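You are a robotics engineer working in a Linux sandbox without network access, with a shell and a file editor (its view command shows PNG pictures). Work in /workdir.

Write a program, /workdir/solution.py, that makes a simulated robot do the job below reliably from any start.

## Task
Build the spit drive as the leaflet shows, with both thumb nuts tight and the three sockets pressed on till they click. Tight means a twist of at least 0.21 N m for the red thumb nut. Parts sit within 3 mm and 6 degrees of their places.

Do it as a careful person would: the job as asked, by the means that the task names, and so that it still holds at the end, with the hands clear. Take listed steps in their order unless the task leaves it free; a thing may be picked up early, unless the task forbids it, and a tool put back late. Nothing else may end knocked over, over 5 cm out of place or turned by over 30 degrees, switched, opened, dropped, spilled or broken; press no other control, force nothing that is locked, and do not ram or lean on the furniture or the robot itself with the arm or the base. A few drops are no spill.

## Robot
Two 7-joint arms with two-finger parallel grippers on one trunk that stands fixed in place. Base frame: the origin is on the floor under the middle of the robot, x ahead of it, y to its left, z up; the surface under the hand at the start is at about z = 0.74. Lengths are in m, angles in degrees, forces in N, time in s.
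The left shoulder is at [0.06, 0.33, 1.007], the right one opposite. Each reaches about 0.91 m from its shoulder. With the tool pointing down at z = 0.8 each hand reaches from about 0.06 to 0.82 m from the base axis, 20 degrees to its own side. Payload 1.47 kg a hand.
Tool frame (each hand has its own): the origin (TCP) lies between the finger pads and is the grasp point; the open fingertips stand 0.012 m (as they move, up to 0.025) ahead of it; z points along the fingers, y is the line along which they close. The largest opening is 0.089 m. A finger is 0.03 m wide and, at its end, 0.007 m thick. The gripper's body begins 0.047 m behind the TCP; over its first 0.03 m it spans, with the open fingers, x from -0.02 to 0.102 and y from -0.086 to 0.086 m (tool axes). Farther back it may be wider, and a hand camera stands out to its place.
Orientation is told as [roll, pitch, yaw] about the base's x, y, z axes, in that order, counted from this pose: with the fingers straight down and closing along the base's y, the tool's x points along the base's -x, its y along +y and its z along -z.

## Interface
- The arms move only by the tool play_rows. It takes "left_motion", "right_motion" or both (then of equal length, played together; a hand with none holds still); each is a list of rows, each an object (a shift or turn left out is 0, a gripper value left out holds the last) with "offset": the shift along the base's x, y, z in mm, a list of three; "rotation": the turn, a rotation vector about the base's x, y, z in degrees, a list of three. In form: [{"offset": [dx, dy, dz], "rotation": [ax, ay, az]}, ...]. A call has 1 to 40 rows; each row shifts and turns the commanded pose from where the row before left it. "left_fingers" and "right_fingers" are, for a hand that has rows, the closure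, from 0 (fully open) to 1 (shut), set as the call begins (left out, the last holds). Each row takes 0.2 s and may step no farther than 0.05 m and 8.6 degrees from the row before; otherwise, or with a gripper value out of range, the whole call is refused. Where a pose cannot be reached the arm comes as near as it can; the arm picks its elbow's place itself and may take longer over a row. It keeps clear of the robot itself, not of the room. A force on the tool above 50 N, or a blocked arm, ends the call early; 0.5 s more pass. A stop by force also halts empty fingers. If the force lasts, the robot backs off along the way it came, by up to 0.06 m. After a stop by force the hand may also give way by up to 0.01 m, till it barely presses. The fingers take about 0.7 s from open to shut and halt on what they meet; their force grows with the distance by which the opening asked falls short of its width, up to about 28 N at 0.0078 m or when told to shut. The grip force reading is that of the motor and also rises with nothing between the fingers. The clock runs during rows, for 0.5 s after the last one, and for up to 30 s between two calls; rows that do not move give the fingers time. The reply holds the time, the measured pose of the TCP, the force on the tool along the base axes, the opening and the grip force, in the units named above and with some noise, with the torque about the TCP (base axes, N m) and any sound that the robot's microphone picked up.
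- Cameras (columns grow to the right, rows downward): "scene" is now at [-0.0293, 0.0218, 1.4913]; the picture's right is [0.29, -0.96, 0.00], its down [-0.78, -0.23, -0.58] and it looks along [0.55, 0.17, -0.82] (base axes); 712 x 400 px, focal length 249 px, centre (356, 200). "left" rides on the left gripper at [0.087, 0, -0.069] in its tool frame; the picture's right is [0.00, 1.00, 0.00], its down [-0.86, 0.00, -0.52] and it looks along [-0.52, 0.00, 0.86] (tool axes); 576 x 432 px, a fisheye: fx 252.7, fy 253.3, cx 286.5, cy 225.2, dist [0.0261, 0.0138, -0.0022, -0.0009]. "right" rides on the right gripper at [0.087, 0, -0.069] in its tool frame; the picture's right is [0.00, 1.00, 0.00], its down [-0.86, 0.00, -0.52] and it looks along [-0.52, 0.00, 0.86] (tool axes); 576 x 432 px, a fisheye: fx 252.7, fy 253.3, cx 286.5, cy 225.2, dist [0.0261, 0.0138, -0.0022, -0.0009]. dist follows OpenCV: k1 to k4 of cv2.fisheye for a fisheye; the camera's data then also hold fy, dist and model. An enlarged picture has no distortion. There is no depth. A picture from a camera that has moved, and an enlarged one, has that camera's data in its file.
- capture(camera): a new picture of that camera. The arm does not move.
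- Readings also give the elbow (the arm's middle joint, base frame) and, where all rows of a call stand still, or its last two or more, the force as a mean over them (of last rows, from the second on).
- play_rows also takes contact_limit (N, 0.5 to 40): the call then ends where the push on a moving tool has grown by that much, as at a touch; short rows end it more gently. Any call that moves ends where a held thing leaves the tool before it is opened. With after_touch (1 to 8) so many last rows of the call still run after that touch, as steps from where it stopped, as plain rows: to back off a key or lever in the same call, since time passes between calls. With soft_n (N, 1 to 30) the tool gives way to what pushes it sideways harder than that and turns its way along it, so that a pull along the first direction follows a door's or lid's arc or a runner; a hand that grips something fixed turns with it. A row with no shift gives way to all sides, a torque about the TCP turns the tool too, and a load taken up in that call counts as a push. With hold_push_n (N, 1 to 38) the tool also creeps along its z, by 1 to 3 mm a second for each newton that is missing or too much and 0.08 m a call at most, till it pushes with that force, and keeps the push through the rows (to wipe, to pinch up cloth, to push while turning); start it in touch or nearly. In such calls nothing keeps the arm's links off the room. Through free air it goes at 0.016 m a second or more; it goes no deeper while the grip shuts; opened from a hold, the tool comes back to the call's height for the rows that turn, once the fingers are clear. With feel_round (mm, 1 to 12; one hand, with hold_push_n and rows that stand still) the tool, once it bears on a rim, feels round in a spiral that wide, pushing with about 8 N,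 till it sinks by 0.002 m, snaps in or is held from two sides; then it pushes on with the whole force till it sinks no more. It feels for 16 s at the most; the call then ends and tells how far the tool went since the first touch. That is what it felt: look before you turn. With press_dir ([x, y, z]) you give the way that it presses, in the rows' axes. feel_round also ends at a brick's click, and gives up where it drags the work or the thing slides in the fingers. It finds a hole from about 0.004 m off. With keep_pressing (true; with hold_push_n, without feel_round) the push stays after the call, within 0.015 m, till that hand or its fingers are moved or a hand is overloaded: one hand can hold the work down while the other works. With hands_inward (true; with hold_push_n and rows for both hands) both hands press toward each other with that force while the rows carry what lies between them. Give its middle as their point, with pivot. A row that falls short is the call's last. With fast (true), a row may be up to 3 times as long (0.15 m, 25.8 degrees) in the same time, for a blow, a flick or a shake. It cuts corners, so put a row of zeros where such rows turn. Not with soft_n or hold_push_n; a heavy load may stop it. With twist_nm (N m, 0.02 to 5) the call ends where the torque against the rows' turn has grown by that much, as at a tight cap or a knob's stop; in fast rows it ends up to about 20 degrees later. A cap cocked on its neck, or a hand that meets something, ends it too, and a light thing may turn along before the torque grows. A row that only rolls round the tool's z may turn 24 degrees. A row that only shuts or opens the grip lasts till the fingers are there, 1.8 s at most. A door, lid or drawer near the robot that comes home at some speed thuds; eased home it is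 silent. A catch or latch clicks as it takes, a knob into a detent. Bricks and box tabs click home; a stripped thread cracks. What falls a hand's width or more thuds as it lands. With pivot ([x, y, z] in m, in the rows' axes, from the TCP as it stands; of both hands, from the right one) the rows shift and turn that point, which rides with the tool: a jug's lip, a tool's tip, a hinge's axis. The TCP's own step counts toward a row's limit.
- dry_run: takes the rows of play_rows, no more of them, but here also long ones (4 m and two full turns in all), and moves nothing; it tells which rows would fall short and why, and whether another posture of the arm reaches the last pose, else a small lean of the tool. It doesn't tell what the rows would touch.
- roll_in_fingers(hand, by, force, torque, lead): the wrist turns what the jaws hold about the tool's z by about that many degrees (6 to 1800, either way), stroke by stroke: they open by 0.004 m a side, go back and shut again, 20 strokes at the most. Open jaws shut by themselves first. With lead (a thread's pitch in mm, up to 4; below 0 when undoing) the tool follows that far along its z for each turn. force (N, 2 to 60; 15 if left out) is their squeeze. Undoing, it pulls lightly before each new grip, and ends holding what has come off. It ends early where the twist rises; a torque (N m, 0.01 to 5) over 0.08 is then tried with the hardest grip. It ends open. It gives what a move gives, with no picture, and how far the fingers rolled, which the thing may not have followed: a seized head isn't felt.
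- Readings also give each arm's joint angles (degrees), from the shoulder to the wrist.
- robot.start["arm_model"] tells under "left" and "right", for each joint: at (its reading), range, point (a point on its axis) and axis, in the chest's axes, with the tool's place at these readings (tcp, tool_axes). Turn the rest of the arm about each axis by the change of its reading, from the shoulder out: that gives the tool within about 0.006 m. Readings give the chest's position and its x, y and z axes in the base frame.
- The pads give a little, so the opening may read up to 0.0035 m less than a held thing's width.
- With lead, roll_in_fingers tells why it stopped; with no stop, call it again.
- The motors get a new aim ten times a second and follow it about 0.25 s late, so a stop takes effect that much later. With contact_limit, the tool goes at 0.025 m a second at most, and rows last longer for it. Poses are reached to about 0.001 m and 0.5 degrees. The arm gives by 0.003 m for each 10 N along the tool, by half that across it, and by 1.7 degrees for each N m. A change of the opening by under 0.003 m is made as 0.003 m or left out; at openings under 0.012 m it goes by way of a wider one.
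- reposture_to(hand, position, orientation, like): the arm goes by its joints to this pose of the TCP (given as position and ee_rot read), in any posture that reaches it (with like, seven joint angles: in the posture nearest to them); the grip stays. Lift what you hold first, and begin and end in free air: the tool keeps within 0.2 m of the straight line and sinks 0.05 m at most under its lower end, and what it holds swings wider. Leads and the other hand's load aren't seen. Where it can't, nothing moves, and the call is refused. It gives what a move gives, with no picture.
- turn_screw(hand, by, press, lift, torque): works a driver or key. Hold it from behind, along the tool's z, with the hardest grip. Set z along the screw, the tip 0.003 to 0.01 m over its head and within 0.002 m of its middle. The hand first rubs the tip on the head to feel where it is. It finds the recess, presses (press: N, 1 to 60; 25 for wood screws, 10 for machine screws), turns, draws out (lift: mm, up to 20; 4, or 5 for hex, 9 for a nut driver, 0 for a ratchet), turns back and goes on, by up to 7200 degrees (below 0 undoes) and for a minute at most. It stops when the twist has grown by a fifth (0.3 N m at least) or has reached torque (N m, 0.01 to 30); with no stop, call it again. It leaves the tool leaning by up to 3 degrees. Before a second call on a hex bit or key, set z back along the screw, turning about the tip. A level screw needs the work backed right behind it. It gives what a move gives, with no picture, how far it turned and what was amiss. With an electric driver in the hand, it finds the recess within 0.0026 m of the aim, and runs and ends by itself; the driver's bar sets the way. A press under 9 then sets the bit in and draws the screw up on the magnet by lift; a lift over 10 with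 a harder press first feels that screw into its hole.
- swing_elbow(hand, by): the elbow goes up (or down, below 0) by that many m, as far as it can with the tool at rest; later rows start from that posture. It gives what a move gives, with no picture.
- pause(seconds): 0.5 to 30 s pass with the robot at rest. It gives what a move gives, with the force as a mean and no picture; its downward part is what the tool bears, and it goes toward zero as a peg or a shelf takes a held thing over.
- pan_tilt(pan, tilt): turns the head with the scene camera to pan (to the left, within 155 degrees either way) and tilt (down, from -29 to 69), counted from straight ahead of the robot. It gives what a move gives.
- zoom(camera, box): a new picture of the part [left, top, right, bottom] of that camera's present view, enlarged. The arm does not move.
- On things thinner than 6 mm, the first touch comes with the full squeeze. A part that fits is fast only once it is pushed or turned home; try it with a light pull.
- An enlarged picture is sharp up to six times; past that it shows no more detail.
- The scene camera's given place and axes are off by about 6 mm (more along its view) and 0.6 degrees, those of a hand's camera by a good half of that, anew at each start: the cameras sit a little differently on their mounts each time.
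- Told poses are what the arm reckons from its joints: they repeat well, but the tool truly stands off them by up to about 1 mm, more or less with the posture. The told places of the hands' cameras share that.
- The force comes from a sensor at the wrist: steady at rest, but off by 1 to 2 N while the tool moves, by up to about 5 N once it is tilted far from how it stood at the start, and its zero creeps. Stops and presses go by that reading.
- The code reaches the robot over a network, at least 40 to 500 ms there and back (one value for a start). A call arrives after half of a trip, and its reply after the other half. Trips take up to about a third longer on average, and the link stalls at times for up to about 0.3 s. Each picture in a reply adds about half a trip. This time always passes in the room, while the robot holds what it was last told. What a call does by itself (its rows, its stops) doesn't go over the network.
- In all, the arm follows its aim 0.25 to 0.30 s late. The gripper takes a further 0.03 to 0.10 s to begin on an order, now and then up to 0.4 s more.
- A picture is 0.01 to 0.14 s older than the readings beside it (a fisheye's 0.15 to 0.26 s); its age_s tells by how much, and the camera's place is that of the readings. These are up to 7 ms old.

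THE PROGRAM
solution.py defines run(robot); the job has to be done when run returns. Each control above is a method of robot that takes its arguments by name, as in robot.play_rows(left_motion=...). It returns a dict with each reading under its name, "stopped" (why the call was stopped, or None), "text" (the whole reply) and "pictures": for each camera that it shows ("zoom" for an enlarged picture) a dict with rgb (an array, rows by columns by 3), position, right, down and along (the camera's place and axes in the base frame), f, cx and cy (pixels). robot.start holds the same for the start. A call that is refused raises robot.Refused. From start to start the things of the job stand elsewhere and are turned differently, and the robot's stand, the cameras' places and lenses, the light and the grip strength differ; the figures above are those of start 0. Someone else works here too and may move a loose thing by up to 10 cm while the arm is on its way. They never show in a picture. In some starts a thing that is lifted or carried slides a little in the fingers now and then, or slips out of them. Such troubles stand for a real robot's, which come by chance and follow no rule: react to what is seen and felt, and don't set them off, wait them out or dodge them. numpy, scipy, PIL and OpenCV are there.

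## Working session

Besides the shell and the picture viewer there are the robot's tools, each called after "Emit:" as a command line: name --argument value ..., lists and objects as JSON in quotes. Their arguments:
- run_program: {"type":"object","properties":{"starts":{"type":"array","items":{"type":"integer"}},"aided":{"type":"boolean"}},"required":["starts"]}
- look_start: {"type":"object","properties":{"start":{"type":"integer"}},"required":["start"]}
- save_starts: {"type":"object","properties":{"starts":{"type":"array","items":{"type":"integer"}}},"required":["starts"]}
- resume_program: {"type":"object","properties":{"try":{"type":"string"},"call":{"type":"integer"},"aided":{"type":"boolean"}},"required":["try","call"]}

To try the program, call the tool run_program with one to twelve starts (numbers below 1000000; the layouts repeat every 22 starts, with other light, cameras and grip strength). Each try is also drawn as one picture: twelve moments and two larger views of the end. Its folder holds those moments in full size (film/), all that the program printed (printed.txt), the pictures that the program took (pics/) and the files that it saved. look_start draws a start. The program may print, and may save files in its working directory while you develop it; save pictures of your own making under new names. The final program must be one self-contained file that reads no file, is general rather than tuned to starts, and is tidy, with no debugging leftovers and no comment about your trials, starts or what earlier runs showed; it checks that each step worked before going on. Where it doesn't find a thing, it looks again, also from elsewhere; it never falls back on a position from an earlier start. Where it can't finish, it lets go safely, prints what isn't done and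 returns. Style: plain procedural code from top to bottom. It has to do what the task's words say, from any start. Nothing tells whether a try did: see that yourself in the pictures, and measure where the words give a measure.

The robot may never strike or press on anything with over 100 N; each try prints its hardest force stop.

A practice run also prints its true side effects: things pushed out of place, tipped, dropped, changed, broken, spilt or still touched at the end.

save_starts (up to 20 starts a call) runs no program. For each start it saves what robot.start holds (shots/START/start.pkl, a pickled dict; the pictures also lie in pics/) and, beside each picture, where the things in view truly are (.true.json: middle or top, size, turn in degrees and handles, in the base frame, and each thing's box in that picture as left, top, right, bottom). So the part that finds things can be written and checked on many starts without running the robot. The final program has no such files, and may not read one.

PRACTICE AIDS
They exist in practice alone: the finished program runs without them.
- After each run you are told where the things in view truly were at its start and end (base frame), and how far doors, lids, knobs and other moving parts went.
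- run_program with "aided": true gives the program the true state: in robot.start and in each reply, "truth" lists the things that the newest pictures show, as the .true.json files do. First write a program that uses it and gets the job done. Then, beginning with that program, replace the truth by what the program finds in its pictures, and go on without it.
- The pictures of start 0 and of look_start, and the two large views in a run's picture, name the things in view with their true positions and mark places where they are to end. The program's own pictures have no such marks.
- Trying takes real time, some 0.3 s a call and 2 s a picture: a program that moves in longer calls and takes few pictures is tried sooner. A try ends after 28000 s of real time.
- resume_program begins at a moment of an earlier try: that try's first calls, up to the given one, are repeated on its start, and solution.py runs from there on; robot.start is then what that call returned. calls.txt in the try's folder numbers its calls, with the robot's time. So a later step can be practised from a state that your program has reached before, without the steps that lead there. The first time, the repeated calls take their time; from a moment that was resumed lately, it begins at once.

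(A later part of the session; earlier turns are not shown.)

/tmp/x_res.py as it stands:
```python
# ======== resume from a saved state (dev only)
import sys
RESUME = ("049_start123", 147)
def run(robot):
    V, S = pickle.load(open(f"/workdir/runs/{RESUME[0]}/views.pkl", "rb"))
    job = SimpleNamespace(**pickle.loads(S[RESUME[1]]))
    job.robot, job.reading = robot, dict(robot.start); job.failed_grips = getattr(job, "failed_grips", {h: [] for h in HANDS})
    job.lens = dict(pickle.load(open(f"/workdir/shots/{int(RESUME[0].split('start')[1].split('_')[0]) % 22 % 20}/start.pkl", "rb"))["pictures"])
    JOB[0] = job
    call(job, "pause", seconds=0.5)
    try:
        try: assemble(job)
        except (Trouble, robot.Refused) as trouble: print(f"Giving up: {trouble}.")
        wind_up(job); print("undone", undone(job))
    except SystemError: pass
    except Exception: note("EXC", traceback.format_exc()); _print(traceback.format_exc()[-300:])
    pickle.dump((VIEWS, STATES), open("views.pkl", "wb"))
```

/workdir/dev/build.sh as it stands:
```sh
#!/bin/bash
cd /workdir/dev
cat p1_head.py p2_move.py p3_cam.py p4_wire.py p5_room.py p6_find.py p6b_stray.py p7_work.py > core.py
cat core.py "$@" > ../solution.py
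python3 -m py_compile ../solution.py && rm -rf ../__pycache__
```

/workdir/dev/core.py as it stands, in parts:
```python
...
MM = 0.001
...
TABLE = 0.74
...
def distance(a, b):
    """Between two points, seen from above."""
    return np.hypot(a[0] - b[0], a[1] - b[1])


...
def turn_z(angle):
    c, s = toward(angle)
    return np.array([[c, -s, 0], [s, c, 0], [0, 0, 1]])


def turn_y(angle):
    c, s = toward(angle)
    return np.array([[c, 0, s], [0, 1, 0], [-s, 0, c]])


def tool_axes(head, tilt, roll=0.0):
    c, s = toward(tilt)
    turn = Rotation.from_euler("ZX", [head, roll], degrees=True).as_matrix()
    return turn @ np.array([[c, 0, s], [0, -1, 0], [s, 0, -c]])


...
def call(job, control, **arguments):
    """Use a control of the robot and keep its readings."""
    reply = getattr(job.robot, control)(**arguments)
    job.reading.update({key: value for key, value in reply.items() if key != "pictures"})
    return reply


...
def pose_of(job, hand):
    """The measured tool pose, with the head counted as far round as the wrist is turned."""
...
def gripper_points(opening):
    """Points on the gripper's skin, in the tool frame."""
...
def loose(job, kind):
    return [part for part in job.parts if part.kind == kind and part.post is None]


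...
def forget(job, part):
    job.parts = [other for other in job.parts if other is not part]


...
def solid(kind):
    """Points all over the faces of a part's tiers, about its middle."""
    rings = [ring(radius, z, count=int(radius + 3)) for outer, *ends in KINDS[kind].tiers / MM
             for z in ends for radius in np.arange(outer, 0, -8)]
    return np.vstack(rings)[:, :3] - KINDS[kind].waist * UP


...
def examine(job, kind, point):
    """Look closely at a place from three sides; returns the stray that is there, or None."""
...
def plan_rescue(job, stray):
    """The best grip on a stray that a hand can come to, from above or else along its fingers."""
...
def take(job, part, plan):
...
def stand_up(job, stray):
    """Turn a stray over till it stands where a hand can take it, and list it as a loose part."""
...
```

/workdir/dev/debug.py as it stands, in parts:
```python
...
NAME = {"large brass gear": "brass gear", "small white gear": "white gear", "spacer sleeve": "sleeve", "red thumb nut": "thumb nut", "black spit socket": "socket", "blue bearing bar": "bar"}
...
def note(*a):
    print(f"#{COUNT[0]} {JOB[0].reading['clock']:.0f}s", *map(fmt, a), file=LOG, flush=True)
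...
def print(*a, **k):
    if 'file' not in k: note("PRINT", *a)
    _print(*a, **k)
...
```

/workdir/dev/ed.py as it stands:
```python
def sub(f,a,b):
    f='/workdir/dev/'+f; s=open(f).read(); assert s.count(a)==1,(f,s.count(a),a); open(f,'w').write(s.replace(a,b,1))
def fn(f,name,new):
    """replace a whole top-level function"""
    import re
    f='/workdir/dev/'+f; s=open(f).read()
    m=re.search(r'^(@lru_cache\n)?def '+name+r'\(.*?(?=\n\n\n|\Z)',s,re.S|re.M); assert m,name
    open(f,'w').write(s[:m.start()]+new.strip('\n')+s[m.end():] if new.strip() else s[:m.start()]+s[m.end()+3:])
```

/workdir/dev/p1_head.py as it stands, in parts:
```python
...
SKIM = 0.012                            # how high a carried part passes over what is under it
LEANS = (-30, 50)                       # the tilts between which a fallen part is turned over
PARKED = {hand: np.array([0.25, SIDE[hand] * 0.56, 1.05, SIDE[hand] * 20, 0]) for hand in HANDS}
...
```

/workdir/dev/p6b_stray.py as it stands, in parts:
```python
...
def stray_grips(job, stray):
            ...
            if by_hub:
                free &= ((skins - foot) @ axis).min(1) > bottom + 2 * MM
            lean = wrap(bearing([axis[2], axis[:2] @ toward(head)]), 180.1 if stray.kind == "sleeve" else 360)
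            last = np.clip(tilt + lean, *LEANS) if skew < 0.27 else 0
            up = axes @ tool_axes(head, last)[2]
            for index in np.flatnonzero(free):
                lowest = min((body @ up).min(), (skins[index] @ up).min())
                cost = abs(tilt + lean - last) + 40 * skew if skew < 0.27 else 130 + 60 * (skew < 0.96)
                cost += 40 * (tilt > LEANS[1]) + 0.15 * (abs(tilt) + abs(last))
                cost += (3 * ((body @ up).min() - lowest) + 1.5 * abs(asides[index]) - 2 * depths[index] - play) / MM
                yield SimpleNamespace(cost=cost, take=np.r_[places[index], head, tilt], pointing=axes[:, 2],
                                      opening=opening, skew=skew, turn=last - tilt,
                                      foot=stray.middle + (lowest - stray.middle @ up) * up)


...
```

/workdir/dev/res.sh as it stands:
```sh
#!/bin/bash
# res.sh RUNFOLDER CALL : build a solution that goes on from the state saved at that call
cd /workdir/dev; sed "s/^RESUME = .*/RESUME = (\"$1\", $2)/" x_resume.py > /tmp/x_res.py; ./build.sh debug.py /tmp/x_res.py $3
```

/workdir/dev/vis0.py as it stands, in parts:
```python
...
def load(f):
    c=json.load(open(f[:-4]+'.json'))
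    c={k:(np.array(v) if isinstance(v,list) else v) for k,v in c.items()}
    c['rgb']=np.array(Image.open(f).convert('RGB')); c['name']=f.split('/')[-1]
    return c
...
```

View /tmp/g.png

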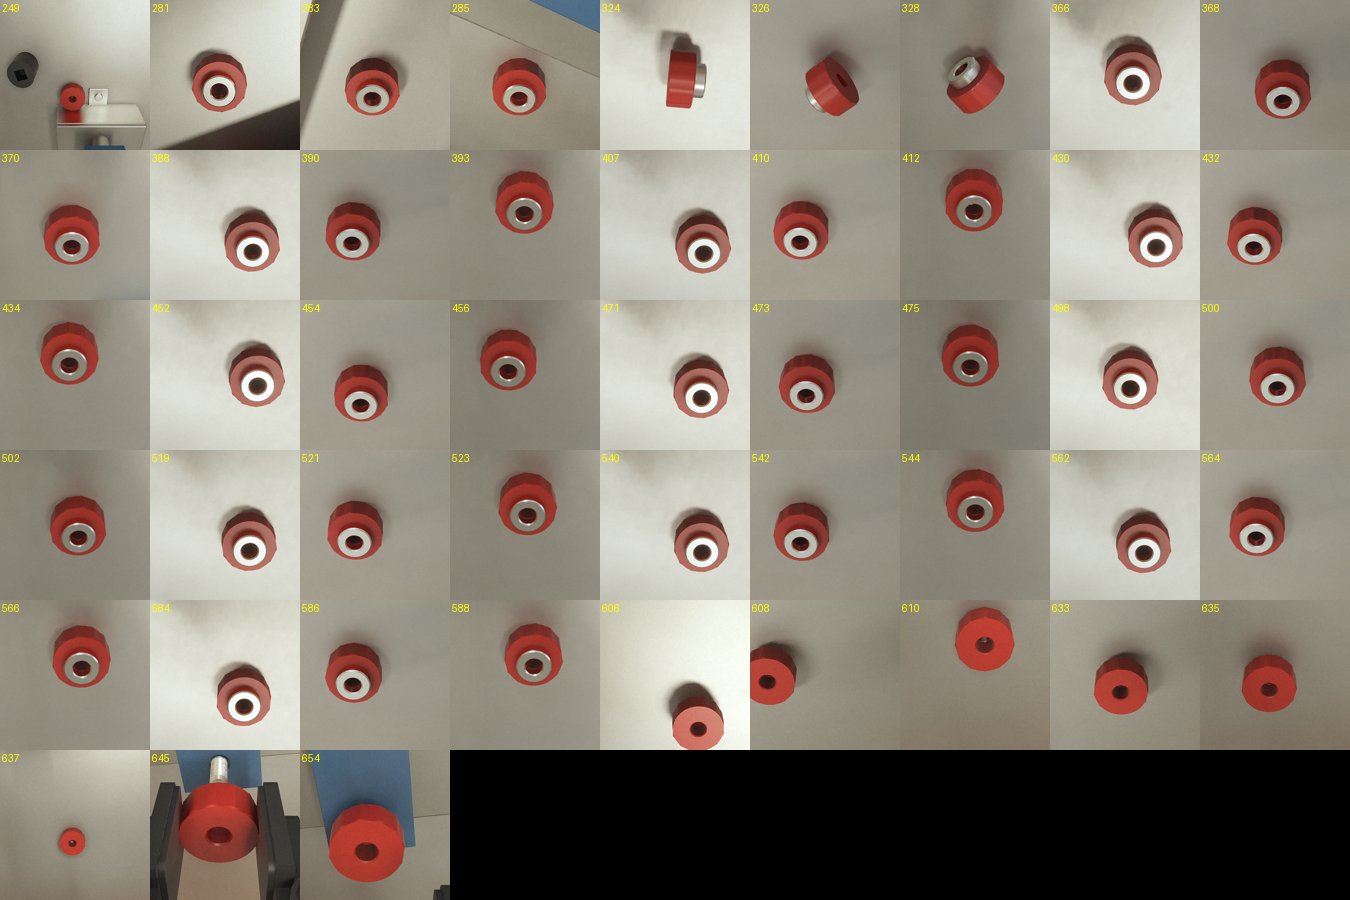

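```bash
cd /workdir/dev; cat x_resume.py; cat x_slip.py; cat x_stuck.py; grep -n "note(" p6b_stray.py p7_work.py | cut -c1-200; grep -n "== move_part" ../runs/055_start202/log.txt
```

```text
# ======== resume from a saved state (dev only)
import sys
RESUME = ("RUN", 0)
def run(robot):
    V, S = pickle.load(open(f"/workdir/runs/{RESUME[0]}/views.pkl", "rb"))
    job = SimpleNamespace(**pickle.loads(S[RESUME[1]]))
    job.robot, job.reading = robot, dict(robot.start); job.failed_grips = getattr(job, "failed_grips", {h: [] for h in HANDS})
    job.lens = dict(pickle.load(open(f"/workdir/shots/{int(RESUME[0].split('start')[1].split('_')[0]) % 22 % 20}/start.pkl", "rb"))["pictures"])
    JOB[0] = job
    call(job, "pause", seconds=0.5)
    try:
        try: assemble(job)
        except (Trouble, robot.Refused) as trouble: print(f"Giving up: {trouble}.")
        wind_up(job); print("undone", undone(job))
    except SystemError: pass
    except Exception: note("EXC", traceback.format_exc()); _print(traceback.format_exc()[-300:])
    pickle.dump((VIEWS, STATES), open("views.pkl", "wb"))
# ======== forced slip-outs (dev only)
import os
SLIP = dict(p=0.7, rng=None, left={"sleeve": 2, "thumb nut": 1, "socket": 2})
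_follow = follow_way
_move = move
def follow_way(job, hand, goal, **options):
    global move
    if SLIP["rng"] is None: SLIP["rng"] = np.random.default_rng(int(job.base[0] * 1e6))
    rng = SLIP["rng"]
    if job.held and distance(pose_of(job, hand), goal) > 0.08 and not job.held.part.doubtful and SLIP["left"].get(job.held.part.kind) and rng.random() < SLIP["p"]:
        def slipping(job, hand, *goals, **o):
            global move
            move = _move
            k = int(rng.integers(2, len(goals) - 1)); SLIP["left"][job.held.part.kind] -= 1
            _move(job, hand, *goals[:max(k - 2, 1)], step=o["step"])
            note("FORCED SLIP", job.held.part.kind, pose_of(job, hand))
            return _move(job, hand, *goals[max(k - 2, 1):k + 3], step=o["step"], opening=job.held.width + 0.004)
        move = slipping
    try: return _follow(job, hand, goal, **options)
    finally: move = _move
def check_grip(job, hand, _c=check_grip):
    try: _c(job, hand)
    except Trouble:
        call(job, "pause", seconds=1.0); raise
_examine = examine
def examine(job, kind, point):
    s = _examine(job, kind, point)
    T = [t for t in job.reading.get("truth") or [] if NAME.get(t["name"]) == kind and distance(t["centre"], point) < 0.06]
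    note("truly", [(t["centre"], t["tilt"]) for t in T])
    return s
_assemble = assemble
def assemble(job):
    job.busy, job.base, job.upset = "right", job.bases["right"], True
    part = max(loose(job, "sleeve"), key=lambda p: p.foot[1]); forget(job, part); part.doubtful = True
    middle = (np.array([.3861, .2994, .7505]) - [.3744, .2962, .7712]) @ tool_axes(194, -30)
    offset = middle - 0.013 * tool_axes(0, 50)[2]
    pose = pose_of(job, "right")
    hold(job, "right", part, opening_of(job, "right"), pose[:3] + measured_axes(job, "right") @ offset, 0, 50 - pose[4])
    _assemble(job)
_free_bar = free_bar
def free_bar(job, bar): raise SystemError
p6b_stray.py:148:    note("hunch", hunt.kind, *[f"{g.quality:.2f}{(g.middle * 1000).round()}" for g in sorted(guesses, key=lambda guess: -guess.quality)[:4]])
p6b_stray.py:173:    note("stray", kind, len(hunt.views), *([stray.middle / MM, stray.axes[:, 2], stray.quality] if stray else [0.0]))
p7_work.py:42:    note("measure", part.kind, (pose[:3] - part.foot) / MM, quality)
p7_work.py:94:    note("grip", kind, (seen - foot) @ turn_z(pose[3]) / MM, yaw - pose[3] - held.yaw, lean, quality, np.array([f[3] for f in fits]))
p7_work.py:173:    note("touch", height() / MM)
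p7_work.py:185:        note("help", stalls, height() / MM)
p7_work.py:189:            note("touch", height() / MM)
p7_work.py:203:    note("seat", part.kind, (pose[:3] - seat) / MM, wrap(pose[3] - job.base[2], spec.period or 360), quality, (perched[:3] - seat) / MM, perched_quality)
p7_work.py:268:    note("push", pushed, force, "snap" in text)
p7_work.py:289:        note("press", proud / MM, clicked)
p7_work.py:342:    note("rescue", plan.hand, plan.take, plan.before[:3] - plan.take[:3], plan.turn, plan.opening, plan.skew, plan.cost)
p7_work.py:398:    note("knocked", job.leaflet * [1000, 1000, 1], job.rest * [1000, 1000, 1])
p7_work.py:467:    note("way out", shift / MM, turn)
p7_work.py:480:    note("slant", room / MM, play / MM, grip)
p7_work.py:501:    note("drag", wanted / MM)
p7_work.py:571:    note("plan", kind, post, hand, plan.take, plan.put, plan.cost, "" if plan.goal is seat else "RELAY")
39:#51 101s == move_part brass gear 0
60:#68 131s == move_part brass gear 0
82:#86 160s == move_part brass gear 0
104:#104 191s == move_part white gear 0
122:#118 218s == move_part white gear 0
148:#140 256s == move_part sleeve 0
174:#162 299s == move_part sleeve 0
198:#182 334s == move_part bar 0
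224:#202 370s == move_part thumb nut 0
253:#227 566s == move_part thumb nut 0
286:#256 762s == move_part socket 0
329:#293 816s == move_part socket 0
372:#330 872s == move_part socket 0
```

```bash
cd /workdir/dev; cat > x_flip.py <<'E'
# ======== turning over a nut that lies collar-up (dev only)
def tell(job, word, hand, kind="thumb nut"):
    call(job, "capture", camera=hand)
    p = pose_of(job, hand)
    T = [t for t in job.reading.get("truth") or [] if NAME.get(t["name"]) == kind and distance(t["centre"], p) < 0.1]
    note("truly", word, [(t["centre"], t["tilt"]) for t in T], np.round(p * [1000, 1000, 1000, 1, 1]))
_lower = lower
def lower(job, hand, goal):
    if job.held and job.held.part.doubtful: tell(job, "carried", hand)
    r = _lower(job, hand, goal)
    if job.held and job.held.part.doubtful: tell(job, f"touched {r / MM:.1f}", hand)
    return r
_let_go = let_go
def let_go(job, hand):
    _let_go(job, hand); tell(job, "let go", hand)
def assemble(job):
    job.busy, job.base, job.upset = None, job.bases["right"], True
    call(job, "capture", camera="scene")
    T = [t for t in job.reading["truth"] if NAME.get(t["name"]) == "thumb nut"]
    note("truly", [(t["centre"], t["tilt"]) for t in T])
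    t = max(T, key=lambda t: t["tilt"])
    forget(job, max(loose(job, "thumb nut"), key=lambda p: p.foot[1]))
    stand_up(job, examine(job, "thumb nut", np.array(t["centre"])))
    raise SystemError
E
./res.sh 055_start202 202 x_flip.py; sed -n 375,378p ../runs/054_start202/calls.txt
```

```text
375 845.5 s play_rows
376 849.5 s play_rows
377 851.7 s reposture_to
378 855.1 s play_rows
```

Emit:
resume_program --try "054_start202" --call 377 --aided true

```text
start 202: the program ran to its end; ended at 1140 s after 119 calls; force stops 0; side effects: none; picture: runs/056_start202/film.png
truly, at the start (base frame, m): large brass gear middle [0.561, 0.283, 0.763], turned 77.0 degrees; large brass gear middle [0.389, 0.593, 0.763], turned 26.0 degrees; large brass gear middle [0.351, 0.418, 0.763], turned -159.0 degrees; small white gear middle [0.376, -0.261, 0.752], turned 159.0 degrees; spacer sleeve middle [0.602, 0.386, 0.753], turned -79.0 degrees; small white gear middle [0.399, -0.171, 0.752], turned -48.0 degrees; spacer sleeve middle [0.435, 0.388, 0.753], turned -98.0 degrees; blue bearing bar middle [0.301, 0.108, 0.758], turned -84.0 degrees; red thumb nut middle [0.507, -0.056, 0.749], turned 174.0 degrees; red thumb nut middle [0.438, -0.288, 0.749], turned 2.0 degrees; black spit socket middle [0.508, -0.173, 0.756], turned 168.0 degrees; black spit socket middle [0.395, 0.123, 0.756], turned 162.0 degrees; black spit socket middle [0.558, -0.089, 0.756], turned -121.0 degrees; bar rest middle [0.301, 0.108, 0.747], turned -84.0 degrees; leaflet middle [0.772, 0.251, 0.873], turned -104.0 degrees
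truly, at the end (base frame, m): 
Standing a stray thumb nut where a hand can take it.
Standing a stray thumb nut where a hand can take it.
Standing a stray thumb nut where a hand can take it.
Standing a stray thumb nut where a hand can take it.
Standing a stray thumb nut where a hand can take it.
```

```bash
cd /workdir; cp dev/final_v2.py solution.py; grep -E " (PRINT|stray|truly|rescue|EXC|END)" runs/056_start202/log.txt | sed 's/  */ /g' | cut -c1-200; sed -n 8,34p runs/056_start202/log.txt | sed 's/  */ /g' | cut -c1-190
```

```text
#2 853s truly [([0.381, -0.194, 0.749], 180), ([0.438, -0.288, 0.749], 0)]
#8 870s stray thumb nut 3 [ 379.5 -194. 745.75] [-0. 0.036 -0.999] 0.78
#8 870s PRINT Standing a stray thumb nut where a hand can take it.
#8 870s rescue right [ 0.383 -0.192 0.769 30.024 -10. ] [0. 0. 0.01] 60.00 0.05 0.03 107.63
#16 894s truly carried [([0.381, -0.178, 0.795], 120)] [ 380. -162. 808. -90. 50.]
#18 896s truly touched 6.9 [([0.38, -0.178, 0.758], 120)] [ 380. -162. 770. -90. 50.]
#21 900s truly let go [] [ 381. -162. 910. -90. 50.]
#29 922s stray thumb nut 3 [ 379.019 -197.027 746.25 ] [ 0.036 0.036 -0.999] 0.81
#29 922s PRINT Standing a stray thumb nut where a hand can take it.
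#29 922s rescue right [ 0.383 -0.195 0.77 30.146 -10. ] [0. 0. 0.01] 60.00 0.05 0.01 105.18
#40 948s truly carried [([0.38, -0.177, 0.795], 120)] [ 380. -161. 808. -90. 50.]
#42 951s truly touched 7.0 [([0.38, -0.177, 0.758], 120)] [ 381. -161. 771. -90. 50.]
#45 955s truly let go [([0.376, -0.195, 0.749], 180)] [ 380. -162. 910. -90. 50.]
#53 978s stray thumb nut 3 [ 375.594 -194.743 746.25 ] [ 0.036 0.036 -0.999] 0.78
#53 978s PRINT Standing a stray thumb nut where a hand can take it.
#53 978s rescue right [ 0.379 -0.193 0.77 29.976 -10. ] [0. 0. 0.01] 60.00 0.05 0.01 105.13
#64 1004s truly carried [([0.379, -0.179, 0.795], 120)] [ 379. -164. 808. -90. 50.]
#66 1007s truly touched 7.2 [([0.381, -0.177, 0.758], 120)] [ 380. -162. 770. -90. 50.]
#69 1011s truly let go [] [ 380. -161. 910. -90. 50.]
#77 1033s stray thumb nut 3 [ 384.165 -196.198 746.25 ] [ 0.035 -0.036 -0.999] 0.79
#77 1033s PRINT Standing a stray thumb nut where a hand can take it.
#77 1033s rescue right [ 0.388 -0.196 0.77 -0.348 -10. ] [0. 0. 0.01] 60.00 0.05 0.04 107.75
#85 1055s truly carried [([0.379, -0.179, 0.796], 120)] [ 379. -162. 808. -90. 50.]
#87 1058s truly touched 6.1 [([0.38, -0.178, 0.757], 120)] [ 380. -162. 769. -90. 50.]
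#90 1062s truly let go [([0.375, -0.194, 0.749], 180)] [ 380. -162. 910. -90. 50.]
#98 1085s stray thumb nut 3 [ 373.249 -194.535 746.25 ] [-0. 0.001 -1. ] 0.80
#98 1085s PRINT Standing a stray thumb nut where a hand can take it.
#98 1085s rescue right [ 0.376 -0.191 0.77 48.501 -10. ] [0. 0. 0.01] 60.00 0.05 0.00 108.52
#106 1110s truly carried [([0.379, -0.179, 0.795], 120)] [ 379. -163. 807. -90. 50.]
#108 1113s truly touched 6.5 [([0.38, -0.178, 0.758], 121)] [ 379. -162. 770. -90. 50.]
#111 1116s truly let go [] [ 380. -162. 911. -90. 50.]
#119 1140s stray thumb nut 3 [ 372.943 -201.298 746.75 ] [-0. 0.036 -0.999] 0.79
#8 870s rescue right [ 0.383 -0.192 0.769 30.024 -10. ] [0. 0. 0.01] 60.00 0.05 0.03 107.63
#9 879s . play r 18 {'right_fingers': 0.43} [ 381.9 -191.4 910.5 30.3 -10. ] F [-0.4, 0.4, -0.8] w 0.05 J [-25 -16 47 137 11 65 -16] 
#10 881s . play r 3 {} [ 382.4 -191.8 826.6 29.6 -10. ] F [-0.4, 0.6, -1.0] w 0.05 J [-30 -3 54 143 2 49 -7] 
#11 884s . play r 2 {'contact_limit': 5} [ 383.5 -191.8 779.7 30.1 -9.9] F [-0.3, 0.7, -0.7] w 0.05 J [-29 9 51 144 -12 41 3] 
#12 885s . play r 1 {'contact_limit': 5} [ 383.4 -191.9 769.2 30. -9.9] F [-0.4, 0.6, -1.0] w 0.05 J [-28 12 50 144 -16 39 5] 
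#13 886s . play r 1 {'right_fingers': 1.0} [ 383. -191.5 769.1 30.1 -10. ] F [-0.4, 0.6, -0.9] w 0.03 J [-27 12 50 144 -16 39 6] 
#14 887s . play r 1 {} [ 382.9 -192.8 779. 30. -9.9] F [-0.2, 0.5, -1.1] w 0.03 J [-29 9 51 144 -12 41 3] 
#15 894s . play r 26 {} [ 380.5 -162.4 807.8 -89.9 50. ] F [0.1, 0.4, -1.0] w 0.03 J [-64 -67 105 122 25 74 108] 
#16 894s truly carried [([0.381, -0.178, 0.795], 120)] [ 380. -162. 808. -90. 50.]
#17 896s . play r 2 {'contact_limit': 5} [ 380.4 -162.5 770.5 -89.8 49.9] F [-0.3, 0.5, 0.4] w 0.03 J [-66 -70 110 122 28 71 110] ['stopped in row 2 (right hand): the force on the tool chang
#18 896s truly touched 6.9 [([0.38, -0.178, 0.758], 120)] [ 380. -162. 770. -90. 50.]
#19 898s . play r 1 {'right_fingers': 0.55} [ 380.4 -162.6 770.5 -89.8 49.9] F [-0.2, 0.4, -0.3] w 0.04 J [-66 -70 110 122 28 71 110] 
#20 900s . play r 7 {} [ 380.6 -161.9 910.2 -90.2 49.8] F [-0.4, 0.6, -0.7] w 0.04 J [-60 -63 92 120 16 84 104] 
#21 900s truly let go [] [ 381. -162. 910. -90. 50.]
#22 904s . play r 12 {} [ 249.1 -560.6 1049.1 -20. 0.2] F [-0.3, 0.6, -0.9] w 0.04 J [-22 -39 -21 135 -12 82 -17] 
#23 905s . repo r 0 {'hand': 'right'} [ 249.9 -560.1 1049.8 -20.2 0.2] F [-0.2, 0.3, -0.8] w 0.04 J [-48 -36 -2 135 -1 81 -29] 
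#24 909s . play r 13 {'right_fingers': 0.0} [ 385.8 -177.4 910.3 25.2 -0.2] F [-0.3, 0.7, -1.1] w 0.09 J [-19 -23 43 144 18 56 -15] 
#26 914s . play r 19 {'right_fingers': 0.0} [ 351.7 -168. 910.3 159.2 -10.1] F [-0.2, 0.4, -0.9] w 0.09 J [ 10 -30 24 154 5 47 -131] 
#28 922s . play r 36 {'right_fingers': 0.0} [ 372.4 -212.5 910.2 -108.8 -9.9] F [-0.1, 0.5, -0.8] w 0.09 J [-41 -44 52 151 48 65 88] 
#29 922s stray thumb nut 3 [ 379.019 -197.027 746.25 ] [ 0.036 0.036 -0.999] 0.81
#29 922s PRINT Standing a stray thumb nut where a hand can take it.
#29 922s rescue right [ 0.383 -0.195 0.77 30.146 -10. ] [0. 0. 0.01] 60.00 0.05 0.01 105.18
#30 931s . play r 18 {'right_fingers': 0.44} [ 383. -194.4 910.3 30. -10.2] F [-0.4, 0.9, -1.1] w 0.05 J [-26 -16 47 137 11 65 -17] 
#31 933s . play r 3 {} [ 383.4 -194.9 827.1 29.9 -10. ] F [-0.1, 0.8, -0.8] w 0.05 J [-28 -3 52 143 2 49 -8] 
#32 935s . play r 2 {'contact_limit': 5} [ 382.5 -194.7 779.8 30.3 -10. ] F [-0.2, 0.5, -1.1] w 0.05 J [-31 9 54 144 -13 41 3] 
#33 936s . play r 1 {'contact_limit': 5} [ 382.5 -195.6 769.6 30.3 -9.9] F [-0.1, 0.6, -0.8] w 0.05 J [-30 12 52 145 -17 39 5] 
#34 937s . play r 1 {'contact_limit': 5} [ 381.8 -194.7 769.5 30.3 -9.9] F [-0.2, 0.5, -0.7] w 0.05 J [-30 11 52 145 -16 39 6] 
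```

```bash
cd /workdir/dev; cat off.sh; cat > t_flip.py <<'E'
import pickle, sys
V, S = pickle.load(open("/workdir/runs/055_start202/views.pkl", "rb"))
job = SimpleNamespace(**pickle.loads(S[202])); job.parts = [p for p in job.parts if p.post is not None]
def rest_lean(kind, lean):
    pts = solid(kind) @ turn_y(lean).T
    return SimpleNamespace(kind=kind, middle=np.array([0.38, -0.194, TABLE - pts[:, 2].min() - 0.0007]), axes=turn_z(40) @ turn_y(lean), quality=1)
for top in (50, 60, 65):
    LEANS = (-30, top)
    print("LEANS", LEANS)
    for kind, leans in (("thumb nut", (178, 90, 41)), ("socket", (178, 90)), ("sleeve", (90,)), ("white gear", (178, 135, 90)), ("brass gear", (178, 132))):
        for lean in leans:
            s = rest_lean(kind, lean)
            try: p = plan_rescue(job, s)
            except Trouble as e: print("  ", kind, lean, e); continue
            last = p.take[4] + p.turn
            axes = tool_axes(*p.take[3:]); up = axes @ tool_axes(p.take[3], last)[2]
            body = s.middle + solid(kind) @ s.axes.T; skin = p.take[:3] + gripper_points(p.opening) @ axes.T
            contact = (s.middle - p.take[:3]) @ axes
            print(f"   {kind:10s} {lean:3d} tilt {p.take[4]:4.0f} turn {p.turn:4.0f} left {np.degrees(np.arccos(s.axes[:, 2] @ up)):4.0f} drop {1000 * ((body @ up).min() - (skin @ up).min()):5.1f} middle in tool {np.round(contact * 1000)} cost {p.cost:.0f}")
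E
./off.sh t_flip.py
```

```text
#!/bin/bash
cd /workdir; cat dev/core.py dev/dbg.py $1 > /tmp/r.py; shift; python3 /tmp/r.py "$@"cat: t_flip.py: No such file or directory
```

```bash
cd /workdir/dev; cat build.sh; ./off.sh dev/t_flip.py
```

```text
#!/bin/bash
cd /workdir/dev
cat p1_head.py p2_move.py p3_cam.py p4_wire.py p5_room.py p6_find.py p6b_stray.py p7_work.py > core.py
cat core.py "$@" > ../solution.py
python3 -m py_compile ../solution.py && rm -rf ../__pycache__
LEANS (-30, 50)
   thumb nut  178 tilt  -10 turn   60 left  118 drop  -4.9 middle in tool [-0.  0. 24.] cost 106
   thumb nut   90 tilt  -30 turn   80 left   10 drop  -0.3 middle in tool [-0. -0. 21.] cost -1
   thumb nut   41 tilt  -20 turn   41 left    0 drop  -2.1 middle in tool [-0. -0. 18.] cost -27
   socket     178 tilt  -30 turn   80 left   98 drop   0.0 middle in tool [-0.  0. 18.] cost 80
   socket      90 tilt  -30 turn   80 left   10 drop  -6.4 middle in tool [-0. -0. 24.] cost 1
   sleeve      90 tilt  -20 turn   70 left   20 drop  -3.3 middle in tool [-0. -0. 24.] cost 10
   white gear 178 tilt  -30 turn   80 left   98 drop  -3.1 middle in tool [ 5.  0. 11.] cost 74
   white gear 135 tilt  -20 turn   70 left   65 drop  -6.3 middle in tool [ 0. -0. 11.] cost 33
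   white gear  90 tilt  -20 turn   70 left   20 drop  -3.0 middle in tool [-10.   0.  11.] cost 3
   brass gear 178 tilt  -30 turn   80 left   98 drop -21.0 middle in tool [0. 0. 4.] cost 67
   brass gear 132 tilt  -30 turn   80 left   52 drop -15.8 middle in tool [-0. -0.  4.] cost 21
LEANS (-30, 60)
   thumb nut  178 tilt  -10 turn   70 left  108 drop  -3.1 middle in tool [-0.  0. 24.] cost 97
   thumb nut   90 tilt  -30 turn   90 left    0 drop   2.5 middle in tool [-0. -0. 21.] cost -3
   thumb nut   41 tilt  -20 turn   41 left    0 drop  -2.1 middle in tool [-0. -0. 18.] cost -27
   socket     178 tilt  -30 turn   90 left   88 drop   2.5 middle in tool [-0.  0. 18.] cost 78
   socket      90 tilt  -30 turn   90 left    0 drop  -2.6 middle in tool [-0. -0. 24.] cost -7
   sleeve      90 tilt  -20 turn   80 left   10 drop  -0.7 middle in tool [-0. -0. 24.] cost 1
   white gear 178 tilt  -30 turn   90 left   88 drop  -1.9 middle in tool [ 5.  0. 11.] cost 66
   white gear 135 tilt  -20 turn   80 left   55 drop  -4.6 middle in tool [ 0. -0. 11.] cost 24
   white gear  90 tilt  -20 turn   80 left   10 drop   0.2 middle in tool [-10.   0.  11.] cost 0
   brass gear 178 tilt  -30 turn   90 left   88 drop -20.4 middle in tool [0. 0. 4.] cost 58
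   brass gear 132 tilt  -30 turn   90 left   42 drop -11.4 middle in tool [-0. -0.  4.] cost 13
LEANS (-30, 65)
   thumb nut  178 tilt  -10 turn   75 left  103 drop  -2.1 middle in tool [-0.  0. 24.] cost 93
   thumb nut   90 tilt  -30 turn   90 left    0 drop   2.5 middle in tool [-0. -0. 21.] cost -3
   thumb nut   41 tilt  -20 turn   41 left    0 drop  -2.1 middle in tool [-0. -0. 18.] cost -27
   socket     178 tilt  -30 turn   95 left   83 drop   1.4 middle in tool [-0.  0. 18.] cost 71
   socket      90 tilt  -20 turn   85 left    5 drop  -1.7 middle in tool [ 0.  0. 21.] cost -9
   sleeve      90 tilt  -20 turn   85 left    5 drop   0.7 middle in tool [-0. -0. 24.] cost 0
   white gear 178 tilt  -30 turn   95 left   83 drop  -1.9 middle in tool [ 5.  0. 11.] cost 61
   white gear 135 tilt  -20 turn   85 left   50 drop  -3.6 middle in tool [ 0. -0. 11.] cost 20
   white gear  90 tilt  -10 turn   75 left   15 drop  -2.1 middle in tool [-10.   0.  11.] cost -2
   brass gear 178 tilt  -30 turn   95 left   83 drop -20.5 middle in tool [0. 0. 4.] cost 54
   brass gear 132 tilt  -30 turn   95 left   37 drop  -9.1 middle in tool [-0. -0.  4.] cost 8
```

```bash
cd /workdir/dev; python3 - <<'E'
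from ed import sub
sub("p1_head.py", "LEANS = (-30, 50)", "LEANS = (-30, 60)")
sub("p6b_stray.py", "40 * (tilt > LEANS[1])", "40 * (tilt >= LEANS[1])")
E
grep -n "LEANS" p*.py; ./res.sh 055_start202 202 x_flip.py
```

```text
p1_head.py:70:LEANS = (-30, 60)                       # the tilts between which a fallen part is turned over
p6b_stray.py:209:        for tilt in range(LEANS[0], 71, 10):
p6b_stray.py:217:            last = np.clip(tilt + lean, *LEANS) if skew < 0.27 else 0
p6b_stray.py:222:                cost += 40 * (tilt >= LEANS[1]) + 0.15 * (abs(tilt) + abs(last))
```

Emit:
resume_program --try "054_start202" --call 377 --aided true

```text
start 202: the program ran to its end; ended at 974 s after 53 calls; force stops 0; side effects: none; picture: runs/057_start202/film.png
truly, at the start (base frame, m): large brass gear middle [0.561, 0.283, 0.763], turned 77.0 degrees; large brass gear middle [0.389, 0.593, 0.763], turned 26.0 degrees; large brass gear middle [0.351, 0.418, 0.763], turned -159.0 degrees; small white gear middle [0.376, -0.261, 0.752], turned 159.0 degrees; spacer sleeve middle [0.602, 0.386, 0.753], turned -79.0 degrees; small white gear middle [0.399, -0.171, 0.752], turned -48.0 degrees; spacer sleeve middle [0.435, 0.388, 0.753], turned -98.0 degrees; blue bearing bar middle [0.301, 0.108, 0.758], turned -84.0 degrees; red thumb nut middle [0.507, -0.056, 0.749], turned 174.0 degrees; red thumb nut middle [0.438, -0.288, 0.749], turned 2.0 degrees; black spit socket middle [0.508, -0.173, 0.756], turned 168.0 degrees; black spit socket middle [0.395, 0.123, 0.756], turned 162.0 degrees; black spit socket middle [0.558, -0.089, 0.756], turned -121.0 degrees; bar rest middle [0.301, 0.108, 0.747], turned -84.0 degrees; leaflet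 middle [0.772, 0.251, 0.873], turned -104.0 degrees
truly, at the end (base frame, m): large brass gear middle [0.475, 0.047, 0.813], turned 52.0 degrees; large brass gear middle [0.475, 0.273, 0.813], turned 0.0 degrees; large brass gear middle [0.475, 0.16, 0.813], turned 178.0 degrees; small white gear middle [0.475, 0.103, 0.802], turned -161.0 degrees; spacer sleeve middle [0.475, -0.018, 0.803], turned -130.0 degrees; small white gear middle [0.475, 0.217, 0.802], turned -13.0 degrees; spacer sleeve middle [0.475, 0.338, 0.803], turned -101.0 degrees; blue bearing bar middle [0.475, 0.16, 0.82], turned -90.0 degrees; red thumb nut middle [0.38, -0.182, 0.749], turned -127.0 degrees; red thumb nut middle [0.438, -0.288, 0.749], turned 2.0 degrees; black spit socket middle [0.508, -0.173, 0.756], turned 168.0 degrees; black spit socket middle [0.395, 0.123, 0.756], turned 162.0 degrees; black spit socket middle [0.558, -0.089, 0.756], turned -121.0 degrees; bar rest middle [0.301, 0.108, 0.747], turned -84.0 degrees
Standing a stray thumb nut where a hand can take it.
Standing a stray thumb nut where a hand can take it.
```

```bash
cd /workdir; cp dev/final_v2.py solution.py; d=$(ls -d runs/*_start202 | tail -1); echo $d; grep -E " (PRINT|stray|truly|rescue|EXC|END)" $d/log.txt | sed 's/  */ /g' | cut -c1-200; grep -E " 60\. ?\]| 59\.[0-9]\]| 60\.[0-9]\]" $d/log.txt | grep play | sed 's/  */ /g' | cut -c1-170
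```

```text
runs/057_start202
#2 853s truly [([0.381, -0.194, 0.749], 180), ([0.438, -0.288, 0.749], 0)]
#8 870s stray thumb nut 3 [ 379.5 -194. 745.75] [-0. 0.036 -0.999] 0.78
#8 870s PRINT Standing a stray thumb nut where a hand can take it.
#8 870s rescue right [ 0.383 -0.192 0.769 30.024 -10. ] [0. 0. 0.01] 70.00 0.05 0.03 99.13
#17 894s truly carried [([0.381, -0.176, 0.803], 110)] [ 381. -158. 812. -90. 60.]
#19 898s truly touched 7.3 [([0.38, -0.177, 0.757], 110)] [ 380. -160. 767. -90. 59.]
#22 902s truly let go [([0.373, -0.172, 0.755], 90)] [ 379. -159. 910. -90. 60.]
#30 924s stray thumb nut 3 [ 371.524 -174.479 754.5 ] [-0.03 -0.999 -0.025] 0.62
#30 924s PRINT Standing a stray thumb nut where a hand can take it.
#30 924s rescue right [ 0.371 -0.185 0.773 -91.7 -30. ] [0. 0. 0.01] 90.00 0.05 0.00 4.19
#40 944s truly carried [([0.381, -0.181, 0.799], 0)] [ 381. -163. 813. -90. 60.]
#42 948s truly touched 7.4 [([0.38, -0.18, 0.752], 0)] [ 380. -162. 766. -90. 60.]
#45 952s truly let go [([0.38, -0.182, 0.749], 0)] [ 380. -161. 910. -90. 60.]
#53 974s stray thumb nut 3 [ 378.763 -182.1 751.75 ] [ 0. -0.036 0.999] 0.75
#16 894s . play r 27 {} [ 381.1 -157.9 812. -89.7 60. ] F [0.0, 0.3, -0.8] w 0.03 J [-66 -72 108 116 19 80 112] 
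#18 898s . play r 2 {'contact_limit': 5} [ 380. -159.9 767.4 -90.1 59.5] F [0.2, 0.1, -0.3] w 0.03 J [-69 -75 112 115 23 78 114] ['stopped in row 2 (right hand): the forc
#20 899s . play r 1 {'right_fingers': 0.55} [ 379.7 -159.8 767.3 -90.1 59.6] F [-0.2, 0.4, -0.8] w 0.04 J [-69 -75 112 114 23 78 114] 
#21 902s . play r 7 {} [ 379.4 -159.1 909.6 -90. 59.5] F [-0.3, 0.5, -0.8] w 0.04 J [-62 -67 96 116 12 88 106] 
#39 944s . play r 18 {} [ 380.9 -163.2 812.9 -90.1 59.9] F [-0.4, 0.7, -1.1] w 0.03 J [-69 -64 112 117 12 78 117] 
#41 948s . play r 2 {'contact_limit': 5} [ 379.8 -161.5 765.5 -90. 59.8] F [-0.3, 0.1, -0.2] w 0.03 J [-72 -68 117 115 16 75 119] ['stopped in row 2 (right hand): the for
#43 949s . play r 1 {'right_fingers': 0.55} [ 379.8 -161.5 765.5 -90. 59.8] F [0.0, 0.3, -1.0] w 0.04 J [-72 -68 117 115 16 75 119] 
#44 952s . play r 7 {} [ 379.7 -161.3 910. -90. 59.6] F [-0.3, 0.3, -1.0] w 0.04 J [-63 -59 100 116 6 86 112] 
```

```bash
cd /workdir/dev; sed -i 's/left={"sleeve": 2, "thumb nut": 1, "socket": 2}/left={"white gear": 1, "sleeve": 1, "thumb nut": 2, "socket": 1}/' x_slip.py; ./build.sh debug.py x_slip.py
```

```text
(no output)
```

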